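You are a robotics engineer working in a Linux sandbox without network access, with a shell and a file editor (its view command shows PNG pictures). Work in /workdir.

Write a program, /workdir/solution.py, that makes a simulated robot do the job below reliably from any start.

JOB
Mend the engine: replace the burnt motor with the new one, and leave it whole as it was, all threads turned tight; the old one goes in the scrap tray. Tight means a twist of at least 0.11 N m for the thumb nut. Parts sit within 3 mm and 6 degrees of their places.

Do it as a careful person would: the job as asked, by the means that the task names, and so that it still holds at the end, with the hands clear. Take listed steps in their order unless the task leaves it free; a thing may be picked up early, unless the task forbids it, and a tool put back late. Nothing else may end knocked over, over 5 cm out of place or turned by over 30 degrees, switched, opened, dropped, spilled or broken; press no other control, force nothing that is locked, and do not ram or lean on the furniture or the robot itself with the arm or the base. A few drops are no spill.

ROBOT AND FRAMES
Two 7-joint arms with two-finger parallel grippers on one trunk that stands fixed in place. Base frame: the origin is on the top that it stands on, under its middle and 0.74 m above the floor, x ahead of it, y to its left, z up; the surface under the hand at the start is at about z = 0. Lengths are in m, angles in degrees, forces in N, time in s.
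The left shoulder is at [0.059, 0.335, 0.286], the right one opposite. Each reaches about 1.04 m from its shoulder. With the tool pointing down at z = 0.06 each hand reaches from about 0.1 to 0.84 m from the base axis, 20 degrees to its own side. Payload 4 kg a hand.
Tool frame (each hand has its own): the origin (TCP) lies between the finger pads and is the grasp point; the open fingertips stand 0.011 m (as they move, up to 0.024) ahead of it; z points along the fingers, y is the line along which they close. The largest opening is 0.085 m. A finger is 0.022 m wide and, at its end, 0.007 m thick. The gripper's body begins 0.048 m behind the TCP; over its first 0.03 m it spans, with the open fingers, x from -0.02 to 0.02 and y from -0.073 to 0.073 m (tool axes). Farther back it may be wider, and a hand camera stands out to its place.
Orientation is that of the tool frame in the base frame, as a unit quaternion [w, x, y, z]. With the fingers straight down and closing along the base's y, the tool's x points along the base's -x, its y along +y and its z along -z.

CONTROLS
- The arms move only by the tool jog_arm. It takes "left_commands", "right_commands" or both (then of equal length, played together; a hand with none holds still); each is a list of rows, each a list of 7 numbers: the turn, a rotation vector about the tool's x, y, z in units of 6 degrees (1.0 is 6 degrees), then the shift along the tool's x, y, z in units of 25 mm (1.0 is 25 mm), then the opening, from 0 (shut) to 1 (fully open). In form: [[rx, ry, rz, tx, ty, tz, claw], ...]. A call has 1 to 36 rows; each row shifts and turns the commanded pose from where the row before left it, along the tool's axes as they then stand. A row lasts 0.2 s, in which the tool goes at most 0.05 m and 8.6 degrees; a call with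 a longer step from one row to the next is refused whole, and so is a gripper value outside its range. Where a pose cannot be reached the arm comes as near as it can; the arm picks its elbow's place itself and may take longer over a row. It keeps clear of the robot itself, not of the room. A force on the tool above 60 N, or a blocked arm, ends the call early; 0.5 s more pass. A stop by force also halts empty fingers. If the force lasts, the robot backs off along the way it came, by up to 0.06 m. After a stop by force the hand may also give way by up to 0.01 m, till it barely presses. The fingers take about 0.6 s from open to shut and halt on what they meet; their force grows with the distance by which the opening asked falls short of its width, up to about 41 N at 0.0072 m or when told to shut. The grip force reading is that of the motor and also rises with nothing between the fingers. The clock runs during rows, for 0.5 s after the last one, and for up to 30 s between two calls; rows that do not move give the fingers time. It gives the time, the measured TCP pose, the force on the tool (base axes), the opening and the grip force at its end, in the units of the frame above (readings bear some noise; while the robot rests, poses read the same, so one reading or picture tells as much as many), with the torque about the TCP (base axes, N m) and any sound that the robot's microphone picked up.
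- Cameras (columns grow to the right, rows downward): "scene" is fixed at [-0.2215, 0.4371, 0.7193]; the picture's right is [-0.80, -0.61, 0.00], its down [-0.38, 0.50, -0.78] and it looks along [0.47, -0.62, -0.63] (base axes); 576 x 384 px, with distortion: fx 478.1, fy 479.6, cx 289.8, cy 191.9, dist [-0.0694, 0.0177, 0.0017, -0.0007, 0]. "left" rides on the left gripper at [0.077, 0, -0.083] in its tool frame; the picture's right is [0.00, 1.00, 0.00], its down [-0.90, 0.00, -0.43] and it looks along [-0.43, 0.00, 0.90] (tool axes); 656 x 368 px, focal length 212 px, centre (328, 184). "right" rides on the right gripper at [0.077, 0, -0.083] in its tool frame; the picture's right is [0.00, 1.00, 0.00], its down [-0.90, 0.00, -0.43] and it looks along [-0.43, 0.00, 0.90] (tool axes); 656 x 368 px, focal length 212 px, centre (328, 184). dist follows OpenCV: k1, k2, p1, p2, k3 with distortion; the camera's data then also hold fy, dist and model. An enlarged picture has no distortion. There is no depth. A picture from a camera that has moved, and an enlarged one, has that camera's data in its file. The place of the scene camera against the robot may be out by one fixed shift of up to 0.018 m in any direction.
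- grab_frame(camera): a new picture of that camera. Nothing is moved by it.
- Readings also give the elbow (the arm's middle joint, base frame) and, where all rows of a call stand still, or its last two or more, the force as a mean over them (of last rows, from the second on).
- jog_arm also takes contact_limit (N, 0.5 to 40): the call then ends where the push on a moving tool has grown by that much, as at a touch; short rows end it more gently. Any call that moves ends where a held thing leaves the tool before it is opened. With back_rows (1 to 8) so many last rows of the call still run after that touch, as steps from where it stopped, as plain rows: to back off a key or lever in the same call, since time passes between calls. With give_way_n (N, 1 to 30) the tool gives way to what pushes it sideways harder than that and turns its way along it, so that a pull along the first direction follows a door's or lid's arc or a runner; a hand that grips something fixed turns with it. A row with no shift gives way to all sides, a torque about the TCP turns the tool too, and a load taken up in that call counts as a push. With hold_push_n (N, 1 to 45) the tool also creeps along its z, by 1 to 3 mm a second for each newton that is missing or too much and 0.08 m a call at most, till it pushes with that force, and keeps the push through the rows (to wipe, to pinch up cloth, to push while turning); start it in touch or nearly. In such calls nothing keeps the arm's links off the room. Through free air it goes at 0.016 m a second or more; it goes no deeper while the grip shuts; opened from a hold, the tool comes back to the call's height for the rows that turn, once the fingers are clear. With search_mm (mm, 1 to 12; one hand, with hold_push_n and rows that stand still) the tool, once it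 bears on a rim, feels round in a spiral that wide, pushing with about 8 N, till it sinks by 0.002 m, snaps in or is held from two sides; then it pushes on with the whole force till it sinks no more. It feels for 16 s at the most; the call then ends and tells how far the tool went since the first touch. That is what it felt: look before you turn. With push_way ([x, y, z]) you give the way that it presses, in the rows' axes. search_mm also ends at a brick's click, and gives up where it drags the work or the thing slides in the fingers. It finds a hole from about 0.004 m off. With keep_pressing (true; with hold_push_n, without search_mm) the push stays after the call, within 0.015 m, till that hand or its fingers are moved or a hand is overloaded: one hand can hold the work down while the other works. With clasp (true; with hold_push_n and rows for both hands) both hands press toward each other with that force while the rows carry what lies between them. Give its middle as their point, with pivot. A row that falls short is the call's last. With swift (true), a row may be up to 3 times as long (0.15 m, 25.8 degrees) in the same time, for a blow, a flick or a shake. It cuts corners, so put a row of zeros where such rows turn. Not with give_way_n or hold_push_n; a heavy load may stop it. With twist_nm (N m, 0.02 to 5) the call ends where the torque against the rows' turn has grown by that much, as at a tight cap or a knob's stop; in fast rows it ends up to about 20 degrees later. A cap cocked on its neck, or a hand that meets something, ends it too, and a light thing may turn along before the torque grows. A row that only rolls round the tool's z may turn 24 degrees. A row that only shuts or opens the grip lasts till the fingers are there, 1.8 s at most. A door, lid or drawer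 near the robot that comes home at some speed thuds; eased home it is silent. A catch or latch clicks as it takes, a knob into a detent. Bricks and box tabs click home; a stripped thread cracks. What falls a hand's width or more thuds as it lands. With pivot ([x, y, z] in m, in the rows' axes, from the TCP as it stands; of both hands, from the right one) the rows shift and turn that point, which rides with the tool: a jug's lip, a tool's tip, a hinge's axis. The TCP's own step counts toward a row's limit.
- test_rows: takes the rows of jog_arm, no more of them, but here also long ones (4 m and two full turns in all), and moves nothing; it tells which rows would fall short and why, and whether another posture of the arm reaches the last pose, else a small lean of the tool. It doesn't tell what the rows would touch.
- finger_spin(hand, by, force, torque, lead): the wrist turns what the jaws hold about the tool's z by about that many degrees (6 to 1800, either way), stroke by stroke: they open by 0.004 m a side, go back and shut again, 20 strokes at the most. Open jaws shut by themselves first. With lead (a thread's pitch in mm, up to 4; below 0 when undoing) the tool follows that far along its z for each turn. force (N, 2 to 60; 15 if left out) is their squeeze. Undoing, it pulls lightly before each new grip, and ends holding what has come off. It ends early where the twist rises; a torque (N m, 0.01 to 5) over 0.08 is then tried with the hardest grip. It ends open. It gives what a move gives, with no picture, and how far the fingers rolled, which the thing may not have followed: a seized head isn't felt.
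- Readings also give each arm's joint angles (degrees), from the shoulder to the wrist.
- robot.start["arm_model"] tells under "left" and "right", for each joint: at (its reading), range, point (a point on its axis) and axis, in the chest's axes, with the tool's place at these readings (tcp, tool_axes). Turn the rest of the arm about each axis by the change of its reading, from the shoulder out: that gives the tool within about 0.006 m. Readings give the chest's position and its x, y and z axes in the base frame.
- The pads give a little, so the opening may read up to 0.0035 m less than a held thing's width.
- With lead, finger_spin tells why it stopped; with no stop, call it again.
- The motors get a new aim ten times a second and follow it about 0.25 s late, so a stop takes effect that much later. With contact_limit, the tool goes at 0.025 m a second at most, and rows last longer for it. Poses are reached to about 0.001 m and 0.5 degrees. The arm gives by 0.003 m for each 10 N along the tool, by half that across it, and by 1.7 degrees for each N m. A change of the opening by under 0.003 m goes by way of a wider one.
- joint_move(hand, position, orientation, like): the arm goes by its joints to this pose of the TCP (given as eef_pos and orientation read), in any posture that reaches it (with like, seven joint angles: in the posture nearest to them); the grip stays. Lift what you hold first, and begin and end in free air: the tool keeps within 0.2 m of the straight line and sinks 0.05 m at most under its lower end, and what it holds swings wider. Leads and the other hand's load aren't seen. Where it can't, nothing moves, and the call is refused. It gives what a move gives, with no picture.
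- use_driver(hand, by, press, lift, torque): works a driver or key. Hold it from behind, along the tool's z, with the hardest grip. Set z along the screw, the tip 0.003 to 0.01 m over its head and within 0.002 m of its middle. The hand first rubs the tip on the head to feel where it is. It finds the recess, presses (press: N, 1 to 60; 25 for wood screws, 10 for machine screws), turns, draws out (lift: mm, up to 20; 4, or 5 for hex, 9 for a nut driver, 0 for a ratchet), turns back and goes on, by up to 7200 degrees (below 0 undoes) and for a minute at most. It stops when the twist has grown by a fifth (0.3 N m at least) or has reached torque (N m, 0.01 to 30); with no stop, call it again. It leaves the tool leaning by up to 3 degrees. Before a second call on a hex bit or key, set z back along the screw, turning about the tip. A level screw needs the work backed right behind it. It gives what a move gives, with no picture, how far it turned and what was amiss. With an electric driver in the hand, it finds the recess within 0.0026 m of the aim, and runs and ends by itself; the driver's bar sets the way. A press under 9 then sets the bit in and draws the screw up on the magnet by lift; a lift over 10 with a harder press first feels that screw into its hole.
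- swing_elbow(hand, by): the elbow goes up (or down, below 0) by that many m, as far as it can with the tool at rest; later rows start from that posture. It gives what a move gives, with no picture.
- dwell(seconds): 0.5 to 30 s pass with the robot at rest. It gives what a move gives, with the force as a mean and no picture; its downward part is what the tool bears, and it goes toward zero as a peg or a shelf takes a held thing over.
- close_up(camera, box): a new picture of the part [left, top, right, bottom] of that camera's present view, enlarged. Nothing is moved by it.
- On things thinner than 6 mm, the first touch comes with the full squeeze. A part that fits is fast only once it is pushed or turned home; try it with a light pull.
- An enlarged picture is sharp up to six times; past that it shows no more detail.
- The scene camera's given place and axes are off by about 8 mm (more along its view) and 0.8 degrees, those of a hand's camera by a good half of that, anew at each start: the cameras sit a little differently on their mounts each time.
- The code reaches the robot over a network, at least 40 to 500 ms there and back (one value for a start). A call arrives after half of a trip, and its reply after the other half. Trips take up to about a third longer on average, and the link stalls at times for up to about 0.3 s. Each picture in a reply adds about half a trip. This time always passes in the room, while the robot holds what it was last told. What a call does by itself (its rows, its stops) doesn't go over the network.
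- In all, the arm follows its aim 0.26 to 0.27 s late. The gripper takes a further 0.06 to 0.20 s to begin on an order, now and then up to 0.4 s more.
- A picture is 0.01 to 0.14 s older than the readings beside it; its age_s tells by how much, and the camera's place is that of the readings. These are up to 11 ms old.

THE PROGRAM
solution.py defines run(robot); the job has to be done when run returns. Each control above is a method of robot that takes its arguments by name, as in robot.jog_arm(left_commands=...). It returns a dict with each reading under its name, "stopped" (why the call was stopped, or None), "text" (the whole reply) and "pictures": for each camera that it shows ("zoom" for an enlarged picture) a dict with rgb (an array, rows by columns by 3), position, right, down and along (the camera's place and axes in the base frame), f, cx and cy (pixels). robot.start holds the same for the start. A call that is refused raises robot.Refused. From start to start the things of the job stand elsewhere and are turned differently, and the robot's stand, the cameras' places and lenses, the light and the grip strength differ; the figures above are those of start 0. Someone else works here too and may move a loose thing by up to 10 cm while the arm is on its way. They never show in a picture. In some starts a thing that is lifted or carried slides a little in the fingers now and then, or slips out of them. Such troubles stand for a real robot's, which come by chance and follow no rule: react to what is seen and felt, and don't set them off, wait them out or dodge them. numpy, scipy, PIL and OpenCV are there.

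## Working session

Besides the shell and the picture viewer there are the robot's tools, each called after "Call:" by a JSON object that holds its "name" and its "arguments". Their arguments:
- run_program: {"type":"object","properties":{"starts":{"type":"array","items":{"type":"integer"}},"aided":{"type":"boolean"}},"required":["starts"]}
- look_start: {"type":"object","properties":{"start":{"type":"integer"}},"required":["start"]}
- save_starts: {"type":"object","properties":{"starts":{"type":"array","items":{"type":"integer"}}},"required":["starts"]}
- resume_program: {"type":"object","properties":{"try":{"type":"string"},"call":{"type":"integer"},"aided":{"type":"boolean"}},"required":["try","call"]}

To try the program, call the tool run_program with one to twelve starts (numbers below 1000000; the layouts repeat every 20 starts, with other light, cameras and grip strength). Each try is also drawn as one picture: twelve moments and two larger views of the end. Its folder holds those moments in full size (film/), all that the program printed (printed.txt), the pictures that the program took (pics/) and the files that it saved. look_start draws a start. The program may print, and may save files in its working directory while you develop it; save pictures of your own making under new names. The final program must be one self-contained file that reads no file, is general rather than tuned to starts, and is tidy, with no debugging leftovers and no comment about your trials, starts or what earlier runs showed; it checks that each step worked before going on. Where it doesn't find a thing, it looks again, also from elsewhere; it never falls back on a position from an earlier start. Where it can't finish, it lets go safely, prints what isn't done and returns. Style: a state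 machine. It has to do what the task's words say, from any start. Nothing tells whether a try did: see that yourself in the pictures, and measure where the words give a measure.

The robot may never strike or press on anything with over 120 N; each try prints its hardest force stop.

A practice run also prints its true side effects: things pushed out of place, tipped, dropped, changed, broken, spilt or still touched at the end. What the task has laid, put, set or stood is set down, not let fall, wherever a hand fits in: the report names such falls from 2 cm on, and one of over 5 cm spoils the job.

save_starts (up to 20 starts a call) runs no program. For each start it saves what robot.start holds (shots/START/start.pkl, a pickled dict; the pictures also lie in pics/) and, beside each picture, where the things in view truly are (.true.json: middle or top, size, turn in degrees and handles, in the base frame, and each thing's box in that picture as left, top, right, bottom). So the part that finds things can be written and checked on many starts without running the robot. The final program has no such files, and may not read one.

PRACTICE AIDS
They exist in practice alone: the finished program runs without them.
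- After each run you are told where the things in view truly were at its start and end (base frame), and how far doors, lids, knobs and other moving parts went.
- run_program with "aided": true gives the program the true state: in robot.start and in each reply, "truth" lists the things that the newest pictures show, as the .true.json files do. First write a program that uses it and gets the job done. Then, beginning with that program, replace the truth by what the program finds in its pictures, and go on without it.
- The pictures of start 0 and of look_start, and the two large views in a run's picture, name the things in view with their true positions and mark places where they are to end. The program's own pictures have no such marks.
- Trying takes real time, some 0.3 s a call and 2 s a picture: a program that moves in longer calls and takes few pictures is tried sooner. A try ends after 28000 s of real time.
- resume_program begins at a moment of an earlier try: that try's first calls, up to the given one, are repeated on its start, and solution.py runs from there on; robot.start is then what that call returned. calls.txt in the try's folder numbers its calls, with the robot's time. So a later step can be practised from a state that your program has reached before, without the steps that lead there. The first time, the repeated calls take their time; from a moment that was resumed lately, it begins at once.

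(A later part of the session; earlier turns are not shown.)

```bash
cd /workdir && cat src/b_shapes.py src/c_parts.py && cat dev/fake.py dev/hooks.py dev/build.py dev/ed.py
```

```text
# ------------------------------------------------------------------ shapes

def ring(radius, x=0.0, y=0.0, corners=20):
    angles = np.arange(corners) * 2 * np.pi / corners
    return np.c_[x + radius * np.cos(angles), y + radius * np.sin(angles)]


def oblong(x0, x1, y0, y1, radius=0.0):
    if not radius:
        return np.array([[x1, y1], [x0, y1], [x0, y0], [x1, y0]], float)
    centres = oblong(x0 + radius, x1 - radius, y0 + radius, y1 - radius)
    angles = np.radians(np.arange(4)[:, None] * 90 + np.arange(0, 91, 22.5))
    arcs = centres[:, None] + radius * np.stack([np.cos(angles), np.sin(angles)], -1)
    return arcs.reshape(-1, 2)


ALONG_X = frame(axes=np.array([[0, 0, 1], [1, 0, 0], [0, 1, 0]], float))


class Solid:
    """A convex outline (mm), drawn out from low to high along the z of its frame."""

    def __init__(self, outline, low, high, colour=None, axes=np.eye(4), holes=(), weight=1.0):
        self.outline = np.asarray(outline, float) / 1000
        self.low, self.high = low / 1000, high / 1000
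        self.holes = [np.asarray(hole, float) / 1000 for hole in holes]
        self.colour, self.axes, self.weight = colour, axes, weight
        along = unit(np.roll(self.outline, -1, 0) - self.outline)
        self.sides = np.c_[along[:, 1], -along[:, 0], np.zeros(len(along))]
        normals = np.vstack([self.sides, UP, -UP])
        offsets = np.r_[(self.sides[:, :2] * self.outline).sum(1), self.high, -self.low]
        self.normals = normals @ axes[:3, :3].T
        self.offsets = offsets + self.normals @ axes[:3, 3]

    def gap(self, points):
        """How far the points lie outside; below zero inside."""
        return (points @ self.normals.T - self.offsets).max(-1)

    def hides(self, points, eye):
        """Whether the solid stands between each point and the eye."""
        depth = points @ self.normals.T - self.offsets + 0.0004
        rate = (eye - points) @ self.normals.T
        at = -depth / np.where(abs(rate) < 1e-12, 1e-12, rate)
        enters = np.where(rate < -1e-12, at, 0).max(1)
        leaves = np.where(rate >= -1e-12, at, 1).min(1)
        return np.maximum(enters, 0) < np.minimum(leaves, 1)

    def wire(self, step):
        """Points on the corners and along the edges."""
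        rim = np.vstack([np.linspace(a, b, 1 + int(np.linalg.norm(b - a) / step), endpoint=False)
                         for a, b in zip(self.outline, np.roll(self.outline, -1, 0))])
        levels = np.linspace(self.low, self.high, 2 + int((self.high - self.low) / step))
        corners = self.outline[::1 + len(self.outline) // 9]
        return carry(self.axes, [(*point, z) for z in levels[[0, -1]] for point in rim]
                     + [(*point, z) for z in levels[1:-1] for point in corners])

    def edges(self, step):
        """Rows of: point, direction, the two faces' normals, outline only, weight."""
        rows = []

        def line(a, b, first, second, soft=False, weight=1.0):
            length = np.linalg.norm(b - a)
            count = max(1, round(length / step))
            for k in range(count):
                rows.append([*(a + (b - a) * (k + 0.5) / count), *unit(b - a), *first, *second,
                             soft, weight * self.weight * min(1.0, 2 * length / count / step)])

        for k, corner in enumerate(self.outline):
            following = self.outline[(k + 1) % len(self.outline)]
            for level, face in ((self.high, UP), (self.low, -UP)):
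                line(np.r_[corner, level], np.r_[following, level], face, self.sides[k])
            line(np.r_[corner, self.low], np.r_[corner, self.high], self.sides[k - 1],
                 self.sides[k], self.sides[k - 1] @ self.sides[k] > 0.7)
        for hole in self.holes:
            for a, b in zip(hole, np.roll(hole, -1, 0)):
                for level, face in ((self.high, UP), (self.low, -UP)):
                    line(np.r_[a, level], np.r_[b, level], face, face, weight=1.5)
        return self.placed(np.array(rows), 4)

    def faces(self, step):
        """Rows of: point, normal."""
        rows = []
        least, most = self.outline.min(0), self.outline.max(0)
        grid = [np.linspace(a, b, 2 * max(2, round((b - a) / step)) + 1)[1::2]
                for a, b in zip([*least, self.low], [*most, self.high])]
        for point in ((x, y) for x in grid[0] for y in grid[1]):
            inside = (self.sides[:, :2] * (point - self.outline)).sum(1).max() < -0.0008
            if inside and not any(np.all(abs(point - h.mean(0)) < np.ptp(h, axis=0) / 2 + 0.001)
                                  for h in self.holes):
                rows += [[*point, self.high, *UP], [*point, self.low, *-UP]]
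        loop = np.vstack([self.outline, self.outline[:1]])
        way = np.r_[0, np.cumsum(np.linalg.norm(np.diff(loop, axis=0), axis=1))]
        for at in np.arange(step / 2, way[-1], step):
            point = [np.interp(at, way, loop[:, k]) for k in (0, 1)]
            rows += [[*point, z, *self.sides[np.searchsorted(way, at) - 1]] for z in grid[2]]
        return self.placed(np.array(rows), 2)

    def placed(self, rows, triples):
        for k in range(0, 3 * triples, 3):
            rows[:, k:k + 3] = rows[:, k:k + 3] @ self.axes[:3, :3].T
        rows[:, :3] += self.axes[:3, 3]
        return rows


def box(x0, x1, y0, y1, z0, z1, colour=None, radius=0.0, **more):
    return Solid(oblong(x0, x1, y0, y1, radius), z0, z1, colour, **more)


class Shape:
    """Solids that make up a thing, with points on its edges and on its coloured faces."""

    def __init__(self, *solids, step=0.003):
        self.solids = solids
        edges = [self.outer(s, s.edges(step)) for s in solids if s.weight]
        self.edges = np.vstack(edges) if edges else np.zeros((0, 14))
        faces = [(s.colour, self.outer(s, s.faces(1.6 * step))) for s in solids if s.colour]
        self.faces = np.vstack([rows for _, rows in faces]) if faces else np.zeros((0, 6))
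        self.colours = np.array([colour for colour, rows in faces for _ in rows])
        self.points = np.vstack([solid.wire(0.012) for solid in solids])
        self.centre = (self.points.min(0) + self.points.max(0)) / 2
        self.radius = np.linalg.norm(self.points - self.centre, axis=1).max()

    def outer(self, solid, rows):
        """The rows whose points are not buried in another solid."""
        keep = np.ones(len(rows), bool)
        for other in self.solids:
            if other is not solid:
                keep &= other.gap(rows[:, :3]) > -0.0002
        return rows[keep]

    def gap(self, pose, points):
        local = carry(inverse(pose), points)
        return np.min([solid.gap(local) for solid in self.solids], 0)

    def top(self, pose, places):
        """The height of the shape's upper side over each place, or zero."""
        heights = np.zeros(len(places))
        for solid in self.solids:
            normals = solid.normals @ pose[:3, :3].T
            rest = solid.offsets + normals @ pose[:3, 3] - places[:, :2] @ normals[:, :2].T
            upward = normals[:, 2] > 0.05
            height = (rest[:, upward] / normals[upward, 2]).min(1)
            inside = (height[:, None] * normals[:, 2] <= rest + 1e-6).all(1)
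            heights = np.maximum(heights, height * inside)
        return heights

    def lowest(self, pose):
        return (self.points @ pose[2, :3]).min() + pose[2, 3]

    def hides(self, pose, points, eye):
        back = inverse(pose)
        local, eye = carry(back, points), carry(back, eye)
        return np.any([solid.hides(local, eye) for solid in self.solids], 0)



def gap_between(shape, pose, others):
    """The least gap between a shape and some (shape, pose) pairs, up to 3 cm."""
    points, least = carry(pose, shape.points), 0.03
    for other, place in others:
        theirs = carry(place, other.points)
        if max((points.min(0) - theirs.max(0)).max(), (theirs.min(0) - points.max(0)).max()) < least:
            least = min(least, other.gap(place, points).min(), shape.gap(pose, theirs).min())
    return least

# The engine's frame lies on the table midway between the two studs, with x toward
# the engine's front.  A part's frame lies in the middle of its foot.
STUD = 48
STUD_TIP = 0.115
NUT_TOPS = np.array([[-STUD, 0, 122], [STUD, 0, 122]]) / 1000


def stud_holes(radius):
    return [ring(radius, x, corners=14) for x in (-STUD, STUD)]


def nut_solids(x=0, z=0):
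    return (Solid(ring(10.9, x), z + 6, z + 16, 'brass', holes=[ring(3, x, corners=12)]),
            Solid(ring(6, x, corners=12), z, z + 6, weight=0))


def stud_solids():
    return [Solid(ring(radius, x, corners=12), low, high, weight=weight) for x in (-STUD, STUD)
            for radius, low, high, weight in ((2.5, 43, 113.5, 2), (1.7, 113.5, 115, 1))]


def motor_shape(can, band, wheel):
    outline = oblong(-12, 12, 4, 26, 6.5)
    return Shape(box(-20, 20, -12, 12, 0, 3.5, can, weight=0.5),
                 Solid(outline, -19, 14, can, ALONG_X),
                 Solid(outline, 14, 19, band, ALONG_X),
                 Solid(ring(9, 0, 15), 21, 31, wheel, ALONG_X),
                 Solid(ring(4, 0, 15, 12), -33, -21, 'brown', ALONG_X, weight=0.5), step=0.002)


NUT = Shape(*nut_solids(), step=0.002)
NEW_MOTOR = motor_shape('grey', 'blue', 'brass')
BURNT_MOTOR = motor_shape('dark', 'dark', 'dark')
CLAMP = Shape(box(-56, 56, -12, 12, 10, 15, 'orange', 2, holes=stud_holes(3.25)),
              box(-56, -39, -12, 12, 0, 10, weight=0.3), box(39, 56, -12, 12, 0, 10, weight=0.3))
BALLAST = Shape(box(-58, 58, -17, 17, 0, 12, 'grey', 2, holes=stud_holes(3.25)))
CIRCUIT = Shape(box(-56, 56, -15, 15, 7, 9, 'green', 2, holes=stud_holes(3.25)),
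                box(-9, 9, -9, 9, 9, 12, weight=0.5), box(-32, -18, -5, 5, 9, 11, weight=0.5),
                box(18, 32, -5, 5, 9, 11, weight=0.5), box(-54, 54, -12, 12, 0, 7, weight=0))
BODY = Shape(box(-86, 69.5, -21, 21, 0, 63, 'blue', holes=stud_holes(4.25)),
             box(-85, 69, -21.3, 21.3, 9, 12, 'brass', weight=0.5),
             box(-134.5, -86.5, -26, 26, 0, 77, 'blue', weight=0.6),
             box(-126.5, -94.5, -26.3, 26.3, 47.5, 71.5, 'dark', weight=0.6),
             box(-136, -85, -28, 28, 77, 81, 'grey', weight=0.4), step=0.004)
NUT_PAIR = Shape(*nut_solids(-STUD, 106), *nut_solids(STUD, 106),
                 box(-86, 69.5, -21, 21, 60, 106, 'blue', weight=0), step=0.002)
ENGINE = Shape(*NUT_PAIR.solids[:4], box(-86, 69.5, -21, 21, 43, 106, 'blue'),
               box(-136, -85, -28, 28, 120, 124, 'grey'), step=0.004)
CHASSIS = Shape(box(-136.5, 73.5, -28, 28, 40, 43, 'dark'), box(-145, 82, -24, 24, 9, 40, weight=0),
                box(-24, 24, -16, 16, 43, 45.5, holes=[oblong(-20.5, 20.5, -12.5, 12.5)]), *stud_solids())
TRAY = Shape(box(-42, 42, -51, 51, 0, 4, 'red', weight=0.3),
             box(-45, -42, -54, 54, 0, 20), box(42, 45, -54, 54, 0, 20),
             box(-45, 45, -54, -51, 0, 20), box(-45, 45, 51, 54, 0, 20), step=0.005)
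SERVICE_BOARD = Shape(box(-266, 204, -75, 75, 0, 9, 'wood', 3),
                      box(-113, 51, -38, 38, 9, 21, weight=0), step=0.008)
LEAFLET = Shape(Solid([[-96, 0], [96, 0], [96, 265], [92, 265]], -210, 210, axes=ALONG_X, weight=0),
                box(-210, 210, 0, 325, 0, 1, 'grey', axes=twist([0, -0.096, 0, 54.6, 0, 0])), step=0.012)
LEAFLET_ZONE = Shape(Solid([[-120, 0], [115, 0], [115, 285], [85, 285]], -230, 230, axes=ALONG_X, weight=0))
ENGINE_ZONE = Shape(box(-145, 85, -35, 35, 0, 175, weight=0))
WALL = Shape(box(-700, 700, 540, 600, 0, 500, weight=0))
ROBOT_FOOT = Shape(Solid(ring(48), 0, 90, weight=0), box(-90, 52, -30, 30, 70, 120, weight=0),
                   box(-120, 25, -20, 20, 105, 500, weight=0),
                   Solid(ring(52, 60, 330), 0, 330, weight=0), Solid(ring(52, 60, -330), 0, 330, weight=0))


def fingertip(opening):
    """How far the fingertips stand ahead of the tool's origin."""
    return np.sqrt(0.0575 ** 2 - (opening / 2 - 0.0057) ** 2) - 0.033


def gripper(opening):
    """The hand's shape in the tool frame."""
    return gripper_shape(round(1000 * np.clip(opening, 0, 0.085)))


@lru_cache(None)
def gripper_shape(opening):
    half, end = opening / 2, 1000 * fingertip(opening / 1000)
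    links = np.array([[half + 7, end - 12], [half, end - 38], [12, -60], [40, -66],
                      [half / 2 + 52, -48], [half + 15, end - 15]])
    return Shape(box(-11, 11, half, half + 7.5, end - 38, end, weight=0),
                 box(-11, 11, -half - 7.5, -half, end - 38, end, weight=0),
                 Solid(links, -17, 17, axes=ALONG_X, weight=0),
                 Solid(links[::-1] * (-1, 1), -17, 17, axes=ALONG_X, weight=0),
                 box(-30, 30, -43, 43, -90, -50, weight=0), Solid(ring(46, corners=12), -330, -90, weight=0))


CAMERA_HOUSINGS = Shape(box(30, 100, -24, 24, -130, -70, weight=0), box(30, 80, -48, 48, -195, -150, weight=0))
import glob,json,pickle,sys,time,traceback
exec(''.join(open(f).read() for f in sorted(glob.glob('/workdir/src/*.py'))))
np.set_printoptions(precision=3,suppress=True,linewidth=200)
CAM=frame((0.077,0,-0.083),np.c_[(0,1,0),unit(np.array([-0.9026,0,-0.4304])),unit(np.array([-0.4304,0,0.9026]))])
class Fake:
    class Refused(Exception): pass
    def __init__(s,n,motor=None):
        st=pickle.load(open(f'/workdir/shots/{n}/start.pkl','rb')); s.start=st
        T={}
        for f in glob.glob(f'/workdir/shots/{n}/pics/*.true.json'):
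            for t in json.load(open(f))['things']: T[t['name']]=t
        s.h={k:Hand(s,k) for k in ('left','right')}; s.t=0; s.open=0.085; s.held=None; s.hits=set(); s.pics=0
        b=s.b=Bench(s.h['left']); y0=0 if n in (5,7,15) else -0.05 if n in (2,4,6,8,9,11,12) else 0.05
        E=shift(0.18,y0-0.031,0,-90); b.chassis.pose=b.board.pose=b.wall.pose=E; b.tray.pose=E@shift(.149,0,.009)
        for p in (b.burnt,*b.stack[1:]): p.pose=b.home(p)
        t=T['engine leaflet']; b.leaflet.pose=shift(*t['centre'][:2],0,t['yaw'])
        x,y,yaw,ti=motor or MOT[n]; c=np.array([[x,y,0.]])
        rest=b.motor.rests[1 if ti==90 else 3 if ti==180 else 0].pose
        b.motor.pose=shift(x,y,b.floor(c)[0],yaw)@rest
        if 5<ti<40:
            o=[shift(x,y,0,yaw)@b.motor.grounded(twist([0,0,0,*v])) for v in ((ti,0,0),(-ti,0,0),(0,ti,0),(0,-ti,0))]
            b.motor.pose=max(o,key=lambda p:gap_between(NEW_MOTOR,p,[(SERVICE_BOARD,E)]))
    def reply(s,stopped=None,**k):
        d=dict(stopped=stopped,time_s=s.t,text='every row is in reach rose to the torque',**k)
        for side,h in s.h.items():
            x,y,z,w=Rotation.from_matrix(h.pose[:3,:3]).as_quat()
            d.update({side+'_eef_pos':h.pose[:3,3].copy(),side+'_orientation':[w,x,y,z],side+'_opening':s.open if side=='left' else .085,side+'_joint angles':[0]*6+[h.sign*(h.bearing(h.pose)-h.yaw)]})
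        return d
    def joint_move(s,**k): return s.reply()
    def test_rows(s,**k): return s.reply()
    def finger_spin(s,**k): s.open=0.03; s.held=None; s.t+=10; return s.reply()
    def pic(s,box):
        P=s.h['left'].pose@CAM; k=656/(box[2]-box[0]); s.pics+=1
< truncated lines 288-298 >
...e=b.laid(p,p.pose)
                if 60<tilt(p.pose)<85: p.pose=shift(*(p.middle()[:2]+p.pose[2,0]*p.pose[:2,0]*0.2),0,heading(p.pose))@p.rests[0].pose
        if s.held: return
        if w<s.open:
            for p in (*b.stack[::-1],b.burnt):
                if np.linalg.norm(p.middle()-h.pose[:3,3])>0.08: continue
                g=np.stack(np.meshgrid(np.linspace(-.011,.011,9),np.arange(-.042,.0421,.0005),np.linspace(-.01,fingertip(s.open)+0.001,12)),-1).reshape(-1,3)
                g=g[abs(g[:,1])<s.open/2+.001]; g=g[p.shape.gap(p.pose,carry(h.pose,g))<=1e-5]
                if len(g) and np.ptp(g[:,1])>max(w,0.003): s.open=np.ptp(g[:,1]); s.held=p; s.inh=inverse(h.pose)@p.pose; return
        s.open=w
    def jog_arm(s,contact_limit=None,twist_nm=None,hold_push_n=None,search_mm=None,**k):
        (key,rows),=k.items(); side=key.split('_')[0]; h=s.h[side]; b=s.b; s.t+=0.8
        assert 1<=len(rows)<=36
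        if side=='left' and s.held and DROP and s.held.name.startswith(DROP[0]) and not contact_limit and not twist_nm and len(rows)>3 and np.abs(rows)[:,3:5].max()>.1 and not getattr(s,'dropped',0):
            p=s.held; s.held=None; s.dropped=1; s.open=0; _,x,y,yaw,rot=DROP
            q=b.board.pose@shift(x,y,0,yaw)@p.grounded(twist([0,0,0,*rot])); p.pose=raised(q,b.floor(p.middle(q)[None],p)[0]); print('   dropped gap',round(gap_between(p.shape,raised(p.pose,.002),b.others(p)),4)); TRACE.append('DROP'); return s.reply('left the tool')
        if hold_push_n==6:
            p=min((b.burnt,*b.stack),key=lambda p:np.linalg.norm(p.middle()-h.pose[:3,3])); d=h.pose[:3,:3]@np.sum(rows,0)[3:6]*.025
            p.pose=b.laid(p,shift(*d)@p.pose); h.pose=shift(*d)@h.pose; return s.reply()
        if contact_limit==4 and not s.held and s.open<0.002: h.pose=raised(h.pose,np.sum(rows,0)[5]*-.025+.008); return s.reply('contact')
        for r in rows:
            r=np.array(r); step=np.r_[r[3:6]*.025,r[:3]*6]; roll=np.allclose(step[3:5],0) and np.allclose(step[:2],0)
            assert np.linalg.norm(step[:3])<=0.05 and np.linalg.norm(step[3:])<=(24 if roll else 8.6),r
            if side=='left': s.fingers(r[6]*.085)
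            s.t+=max(0.2,np.linalg.norm(step[:3])/0.025 if contact_limit else 0)
            new=h.pose@twist(step); p=s.held if side=='left' else None
            if p in b.nuts and b.on_engine(p) and p.pose[2,3]<0.1125:
                if abs(step[5])>5:
                    p.turns=max(p.turns+step[5]/360,0)
                    if p.turns>6.1 and twist_nm: p.turns=6.1; return s.reply('twist')
                    h.pose=new; h.yaw=stance(new,h.yaw)[3]; p.pose=p.pose.copy(); p.pose[2,3]=0.106+(6.1-p.turns)*PITCH; s.inh=inverse(new)@p.pose; continue
                if p.turns>0:
                    if contact_limit: return s.reply('contact')
                    p=None
            stop=None
            if p:
                q=new@s.inh
                if b.on_engine(p) and np.linalg.norm((b.home(p)-q)[:2,3])<0.003: low=p.home[2,3]+(0.0049 if p in b.nuts else 0)-q[2,3]
                else: low=b.floor(p.middle(q)[None],p)[0]-p.shape.lowest(q)
                if low>0.0002 and new[2,3]<h.pose[2,3] and contact_limit: new=raised(new,low); stop='contact'
                p.pose=new@s.inh
                if not b.on_engine(p) and gap_between(p.shape,p.pose,b.others(p))<-0.002: s.hits.add(('load',p.name))
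            h.pose=new; h.yaw=stance(new,h.yaw)[3]
            if side=='left':
                if b.hand_room(new,s.open,b.others(s.held))<-0.002: s.hits.add(('hand',JOB.part and JOB.part.name))
                if abs(h.yaw-h.bearing(new))>190 or not 0.243<np.linalg.norm(h.to_wrist(new))<0.73: s.hits.add(('range',JOB.part and JOB.part.name))
            if stop: return s.reply(stop)
        return s.reply()
MOT={0:(.271,.145,155,15),1:(.289,.201,94,90),2:(.287,.147,74,90),3:(.275,.119,138,14),4:(.114,.183,-136,0),5:(.192,.224,-173,0),6:(.138,.149,-74,0),7:(.247,.286,-49,0),8:(.092,.116,61,19),9:(.245,.168,82,0),10:(.303,.145,76,0),11:(.282,.128,90,90),12:(.297,-.012,-126,0),13:(.267,.09,154,18),14:(.103,.188,-40,0),15:(.123,.187,18,0),16:(.314,.027,-87,0),17:(.07,.022,81,90),18:(.05,.1,-132,0),19:(.147,.247,109,0)}
def best_of(shape,guesses,pictures,freedom,blur=0,keep=0,pivot=None):
    if shape in (ENGINE,NUT_PAIR): return [(0.8,R.b.chassis.pose)]
    G=[g for g in guesses if len(g)]
    if not G: return []
    G=np.vstack(G)[:,:3,3]; c=[t for t in R.b.things if t.shape is shape]
    t=min(c,key=lambda t:np.linalg.norm(G-t.pose[:3,3],axis=1).min())
    if shape is NUT and tilt(t.pose)<5:
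        g=[g for g in guesses if len(g)][0][0]
        return [(0.8 if np.linalg.norm(G-t.pose[:3,3],axis=1).min()<0.02 else 0.1,t.pose@shift(yaw=heading(g)-heading(t.pose)))]
    vis=np.mean([p.clear(carry(t.pose,shape.points)).mean() for p in pictures])
    if vis<0.15 and VERB: print('   poor view',t.name,round(vis,2))
    return [(0.8 if np.linalg.norm(G-t.pose[:3,3],axis=1).min()<0.02 else 0.1,t.pose)]
def locate(self,thing,places,pictures,*a):
    t=next(t for t in R.b.things if t.name==thing.name); return [(0.8,t.pose)]
Worker.locate=locate
def refine(shape,pose,*a,**k): return pose
Picture.likeness=lambda s,c:np.ones((368,656),np.float32)
def sightings(self,thing,picture,centre,radius):
    t=next(t for t in R.b.things if t.name==thing.name); picture.blockers=picture.own_blockers+self.bench.others(thing)
    return [t.pose] if np.linalg.norm(t.middle()-centre)<radius and picture.clear(t.middle()[None])[0] else []
Worker.sightings=sightings
print0=print
def print(*a,**k):
    if 'mended' not in str(a[0]): print0(*a,**k)
_step=Job.step
def step(self,state):
    t=time.time(); t0=R.t; r=_step(self,state)
    if state is not State.PLAN:
        TRACE.append(state.name[:3]+':'+(self.part.name[:3] if self.part else ''))
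        if VERB or time.time()-t>4: print(f'  {state.name} {self.part and self.part.name} -> {r.name} cpu {time.time()-t:.1f} robot {R.t-t0:.0f} hand',stance(self.hand.pose,self.hand.yaw),self.bench.held and (self.bench.hold.width,self.bench.hold.ready))
    return r
Job.step=step
VERB='-v' in sys.argv
if __name__=='__main__':
  for a in sys.argv[1:]:
    if a=='-v': continue
    v=eval(a); n,m=(v,None) if isinstance(v,int) else (v[0],v[1:]); DROP=None
    if m and isinstance(m[0],str): DROP,m=m,None
    R=Fake(n,m); JOB=Job(R); TRACE=[]; t=time.time()
    try: JOB.run()
    except Exception: traceback.print_exc()
    print(a,'robot',round(R.t),'cpu',round(time.time()-t),'pics',R.pics,'hits',R.hits,[p.name for p in R.b.stack if not R.b.at_home(p)],R.b.in_tray(R.b.burnt),' '.join(x for x in TRACE if (DROP[0][:3] if DROP else 'new') in x or x[:3] in('DRO','MAK')),flush=True)


# ======================================================= development hooks
import pickle, time, base64, traceback
np.set_printoptions(precision=4, suppress=True, linewidth=200)
LOG = open('log.txt', 'a')
def log(*a): print(*a, file=LOG, flush=True)
NAMES = {'body': ('engine body', (-.033, 0, .042)), 'clamp': ('motor clamp', (0, 0, .0075)), 'ballast block': ('ballast block', (0, 0, .006)),
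         'circuit board': ('circuit board', (0, 0, .006)), 'front nut': ('thumb nut', (0, 0, .008)), 'rear nut': ('thumb nut', (0, 0, .008)),
         'new motor': ('new motor', (-.001, 0, .013)), 'burnt motor': ('burnt motor', (-.001, 0, .013)), 'chassis': ('engine chassis', (-.031, 0, .062)),
         'leaflet': ('engine leaflet', (0, 0, .133)), 'scrap tray': ('scrap tray', (0, 0, .01)), 'service board': ('service board', (-.031, 0, .011))}
class Proxy:
    def __init__(s, robot, calls=0): s.r = robot; s.start = robot.start; s.Refused = robot.Refused; s.calls = calls; s.last = robot.start; s.truth = []
    def __getattr__(s, k):
        def f(**a):
            s.calls += 1
            d = STAGE and k == 'jog_arm' and STAGE(s, a)
            try: d = d or getattr(s.r, k)(**a)
            except s.Refused as e: log('    REFUSED', k, str(e)[:200]); raise
            if 'time_s' in d: s.last = d
            if k == 'close_up': s.truth = d.get('truth', []); s.pic = d['pictures']['zoom']
            if k == 'jog_arm':
                side = 'left' if 'left_commands' in a else 'right'; rows = a.pop(side + '_commands')
                w, x, y, z = d[side + '_orientation']; st = stance(frame(d[side + '_eef_pos'], Rotation.from_quat([x, y, z, w]).as_matrix()), -90)
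                log(f"    #{s.calls} {d['time_s']} {side[0]} {len(rows)}r w{rows[-1][6]*85:.0f} {a or ''} at {(st[:3]*1000).round(1)} {st[3:].round(1)} f{d[side+'_ft_force']} tz{d[side+'_ft_torque'][2]} o{d[side+'_opening']*1000:.1f} q{[round(v) for v in d[side+'_joint angles']]} {(d['stopped'] or '')[:150].replace('the commanded pose is now the measured one','')}", *[l for l in d['text'].split('\n') if 'sound' in l[:20] or 'hear' in l[:20]])
            elif k == 'test_rows':
                if 'every row is in reach' not in d['text']: log('    test_rows', d['text'][27:200])
            elif k == 'joint_move': log(f"    #{s.calls} {d['time_s']} JOINT_MOVE", d['left_eef_pos'], d['left_joint angles'], d['stopped'])
            elif k == 'finger_spin': log(f"    #{s.calls} {d['time_s']} spin", d['text'].split('truth')[0].split('\n')[-3:], d['left_eef_pos'], d['left_opening'])
            return d
        return f
def versus(thing, pose, truth):
    if pose is None: return 'none'
    name, c = NAMES.get(thing.name, (None, (0, 0, 0))); c = carry(pose, c)
    s = f"{(c*1000).round(1)} yaw {heading(pose):.1f} tilt {tilt(pose):.1f}"
    t = [t for t in truth if t['name'] == name]
    if t:
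        t = min(t, key=lambda t: np.linalg.norm(c - t['centre'])); s += f" | ERR {((c - t['centre'])*1000).round(1)} true yaw {t['yaw']} tilt {t['tilt']}"
    return s
_look, _fits, _step, _calibrate = Worker.look, Worker.fits, Job.step, calibrate
def look(self, *a, **k):
    p = _look(self, *a, **k); p.number = ROBOT.calls; p.truth = ROBOT.truth
    pickle.dump(dict(pic=ROBOT.pic, p=self.hand.pose[:3, 3], R=self.hand.pose[:3, :3], opening=self.hand.opening, truth=ROBOT.truth, mount=self.mount), open(f'p{p.number}.pkl', 'wb'))
    return p
FITS = []
def fits(self, thing, guesses, pictures, freedom, **k):
    t = time.process_time(); r = _fits(self, thing, guesses, pictures, freedom, **k); who = traceback.extract_stack()[-2].name
    log(f"  FIT {who} {thing.name} pics {[p.number for p in pictures]} n {sum(map(len, guesses))} marks {[round(m, 2) for m, _ in r[:4]]}", versus(thing, r[0][1], pictures[-1].truth), f'cpu {time.process_time()-t:.1f}')
    FITS.append(dict(who=who, name=thing.name, pics=[p.number for p in pictures], prior=thing.pose, found=r[:4], freedom=freedom, options=k, held=self.bench.held and self.bench.held.name, poses={t.name: t.pose for t in self.bench.things}))
    pickle.dump(FITS, open('fits.pkl', 'wb'))
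    return r
def calibrate(views, engine):
    m, e = _calibrate(views, engine); log('  CAL', len(views), (m[:3, 3] * 1000).round(1), turn_of(m[:3, :3]).round(2), 'engine', (e[:2, 3] * 1000).round(1), round(heading(e), 2)); return m, e
def snapshot(self):
    b = self.bench
    return dict(things={t.name: {k: getattr(t, k) for k in ('pose', 'last', 'turns', 'tight', 'fallen') if hasattr(t, k)} for t in b.things}, held=b.held and b.held.name, hold=b.hold and tuple(b.hold),
                mount=self.mount, room=b.spare_room and b.spare_room.number, measured=self.engine_measured, width=self.hand.width, calls=ROBOT.calls)
def step(self, state):
    if state is State.PLAN and self.surveyed: pickle.dump(snapshot(self), open(f's{ROBOT.calls}.pkl', 'wb'))
    else: log(f"{state.name} {self.part and self.part.name} #{ROBOT.calls} t {ROBOT.last['time_s']}")
    if STOP and STOP(self, state): return State.DONE
    r = _step(self, state)
    if state in (State.PICK, State.MAKE_ROOM) and self.bench.held: log('  HOLD', self.bench.hold.width, self.bench.hold.ready, (self.bench.hold.tool[:3, 3] * 1000).round(1), stance(self.bench.hold.tool, 0)[3:].round(1))
    return r
_check = Worker.check_hold
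def check_hold(self):
    before = self.bench.hold; r = _check(self); part = self.bench.held
    log('  HELD', part.name, 'stayed', r, 'ready', self.bench.hold.ready, '| was', versus(part, self.hand.pose @ inverse(before.tool), ROBOT.truth), '| now', versus(part, part.pose, ROBOT.truth).split('|')[-1][:24]); return r
Worker.look, Worker.fits, Job.step, Worker.check_hold = look, fits, step, check_hold
_print = print
def print(*a, **k):
    if 'file' in k: _print(*a, **k)
    else: log('!!', *a)
STOP = SNAP = STAGE = None
def run(robot):
    try: run_(robot)
    except Exception as e: log(traceback.format_exc()); _print('CRASH', repr(e)[:100])
def run_(robot):
    global ROBOT, JOB
    ROBOT = Proxy(robot)
    JOB = job = Job(ROBOT)
    if not SNAP: job.run()
    else:
        s = pickle.loads(base64.b64decode(SNAP[min(SNAP, key=lambda t: abs(t - robot.start['time_s']))])); b = job.bench; ROBOT.calls += s['calls']
        for t in b.things:
            t.fallen = s['things'][t.name]['pose'] is None and t.name != 'new motor'; t.__dict__.update(s['things'][t.name])
            if t.name == s['held']: b.held, b.hold = t, Hold(*s['hold'])
        job.mount, job.engine_measured, job.hand.width, job.surveyed = s['mount'], s['measured'], s['width'], True
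        s['roompic']['rgb'] = cv2.imdecode(s['roompic']['rgb'], 1); b.spare_room = Picture(s['roompic'], job.mount); b.spare_room.number = s['room']
        state = State.PLAN
        while state is not State.DONE: state = job.step(state)
    log('END', ROBOT.last['time_s'])
import sys,glob,pickle,base64,cv2
src=''.join(open(f).read() for f in sorted(glob.glob('/workdir/src/*.py')))
a=sys.argv[1:]
if a and a[0]=='dev':
    src+=open('/workdir/dev/hooks.py').read()
    for x in a[1:]:
        if x.endswith('.pkl'):
            s=pickle.load(open(x,'rb')); d=x.rsplit('/',1)[0]; st=d.split('_')[-1]
            f=[g for g in [f"{d}/p{s['room']}.pkl"]+sorted(glob.glob(f"/workdir/runs/*_{st}/p{s['room']}.pkl")) if glob.glob(g)][0]
            pic=dict(pickle.load(open(f,'rb'))['pic']); pic['rgb']=cv2.imencode('.jpg',pic['rgb'],[cv2.IMWRITE_JPEG_QUALITY,92])[1]; s['roompic']=pic
            import re; T=[float(t) for n,t in re.findall(r'#(\d+) (?:t )?([\d.]+)',open(d+'/log.txt').read()) if int(n)<=s['calls']][-1]
            src+=f"SNAP=dict(SNAP or {{}}); SNAP[{T}]={base64.b64encode(pickle.dumps(s))!r}\n"; print(d,'resume at',s['calls'],T)
        elif x.endswith('.py'): src+=open(x).read()
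        else: src+=f'STOP=lambda job,state:{x}\n'
compile(src,'solution.py','exec'); open('/workdir/solution.py','w').write(src)
def sub(f,a,b,n=1):
    f='/workdir/'+f; s=open(f).read(); assert s.count(a)==n,(f,a,s.count(a)); open(f,'w').write(s.replace(a,b))
def between(f,a,b,new):
    f='/workdir/'+f; s=open(f).read(); assert s.count(a)==1,(f,a,s.count(a)); i=s.index(a); j=s.index(b,i+1) if b else len(s); open(f,'w').write(s[:i]+new+s[j:])
```

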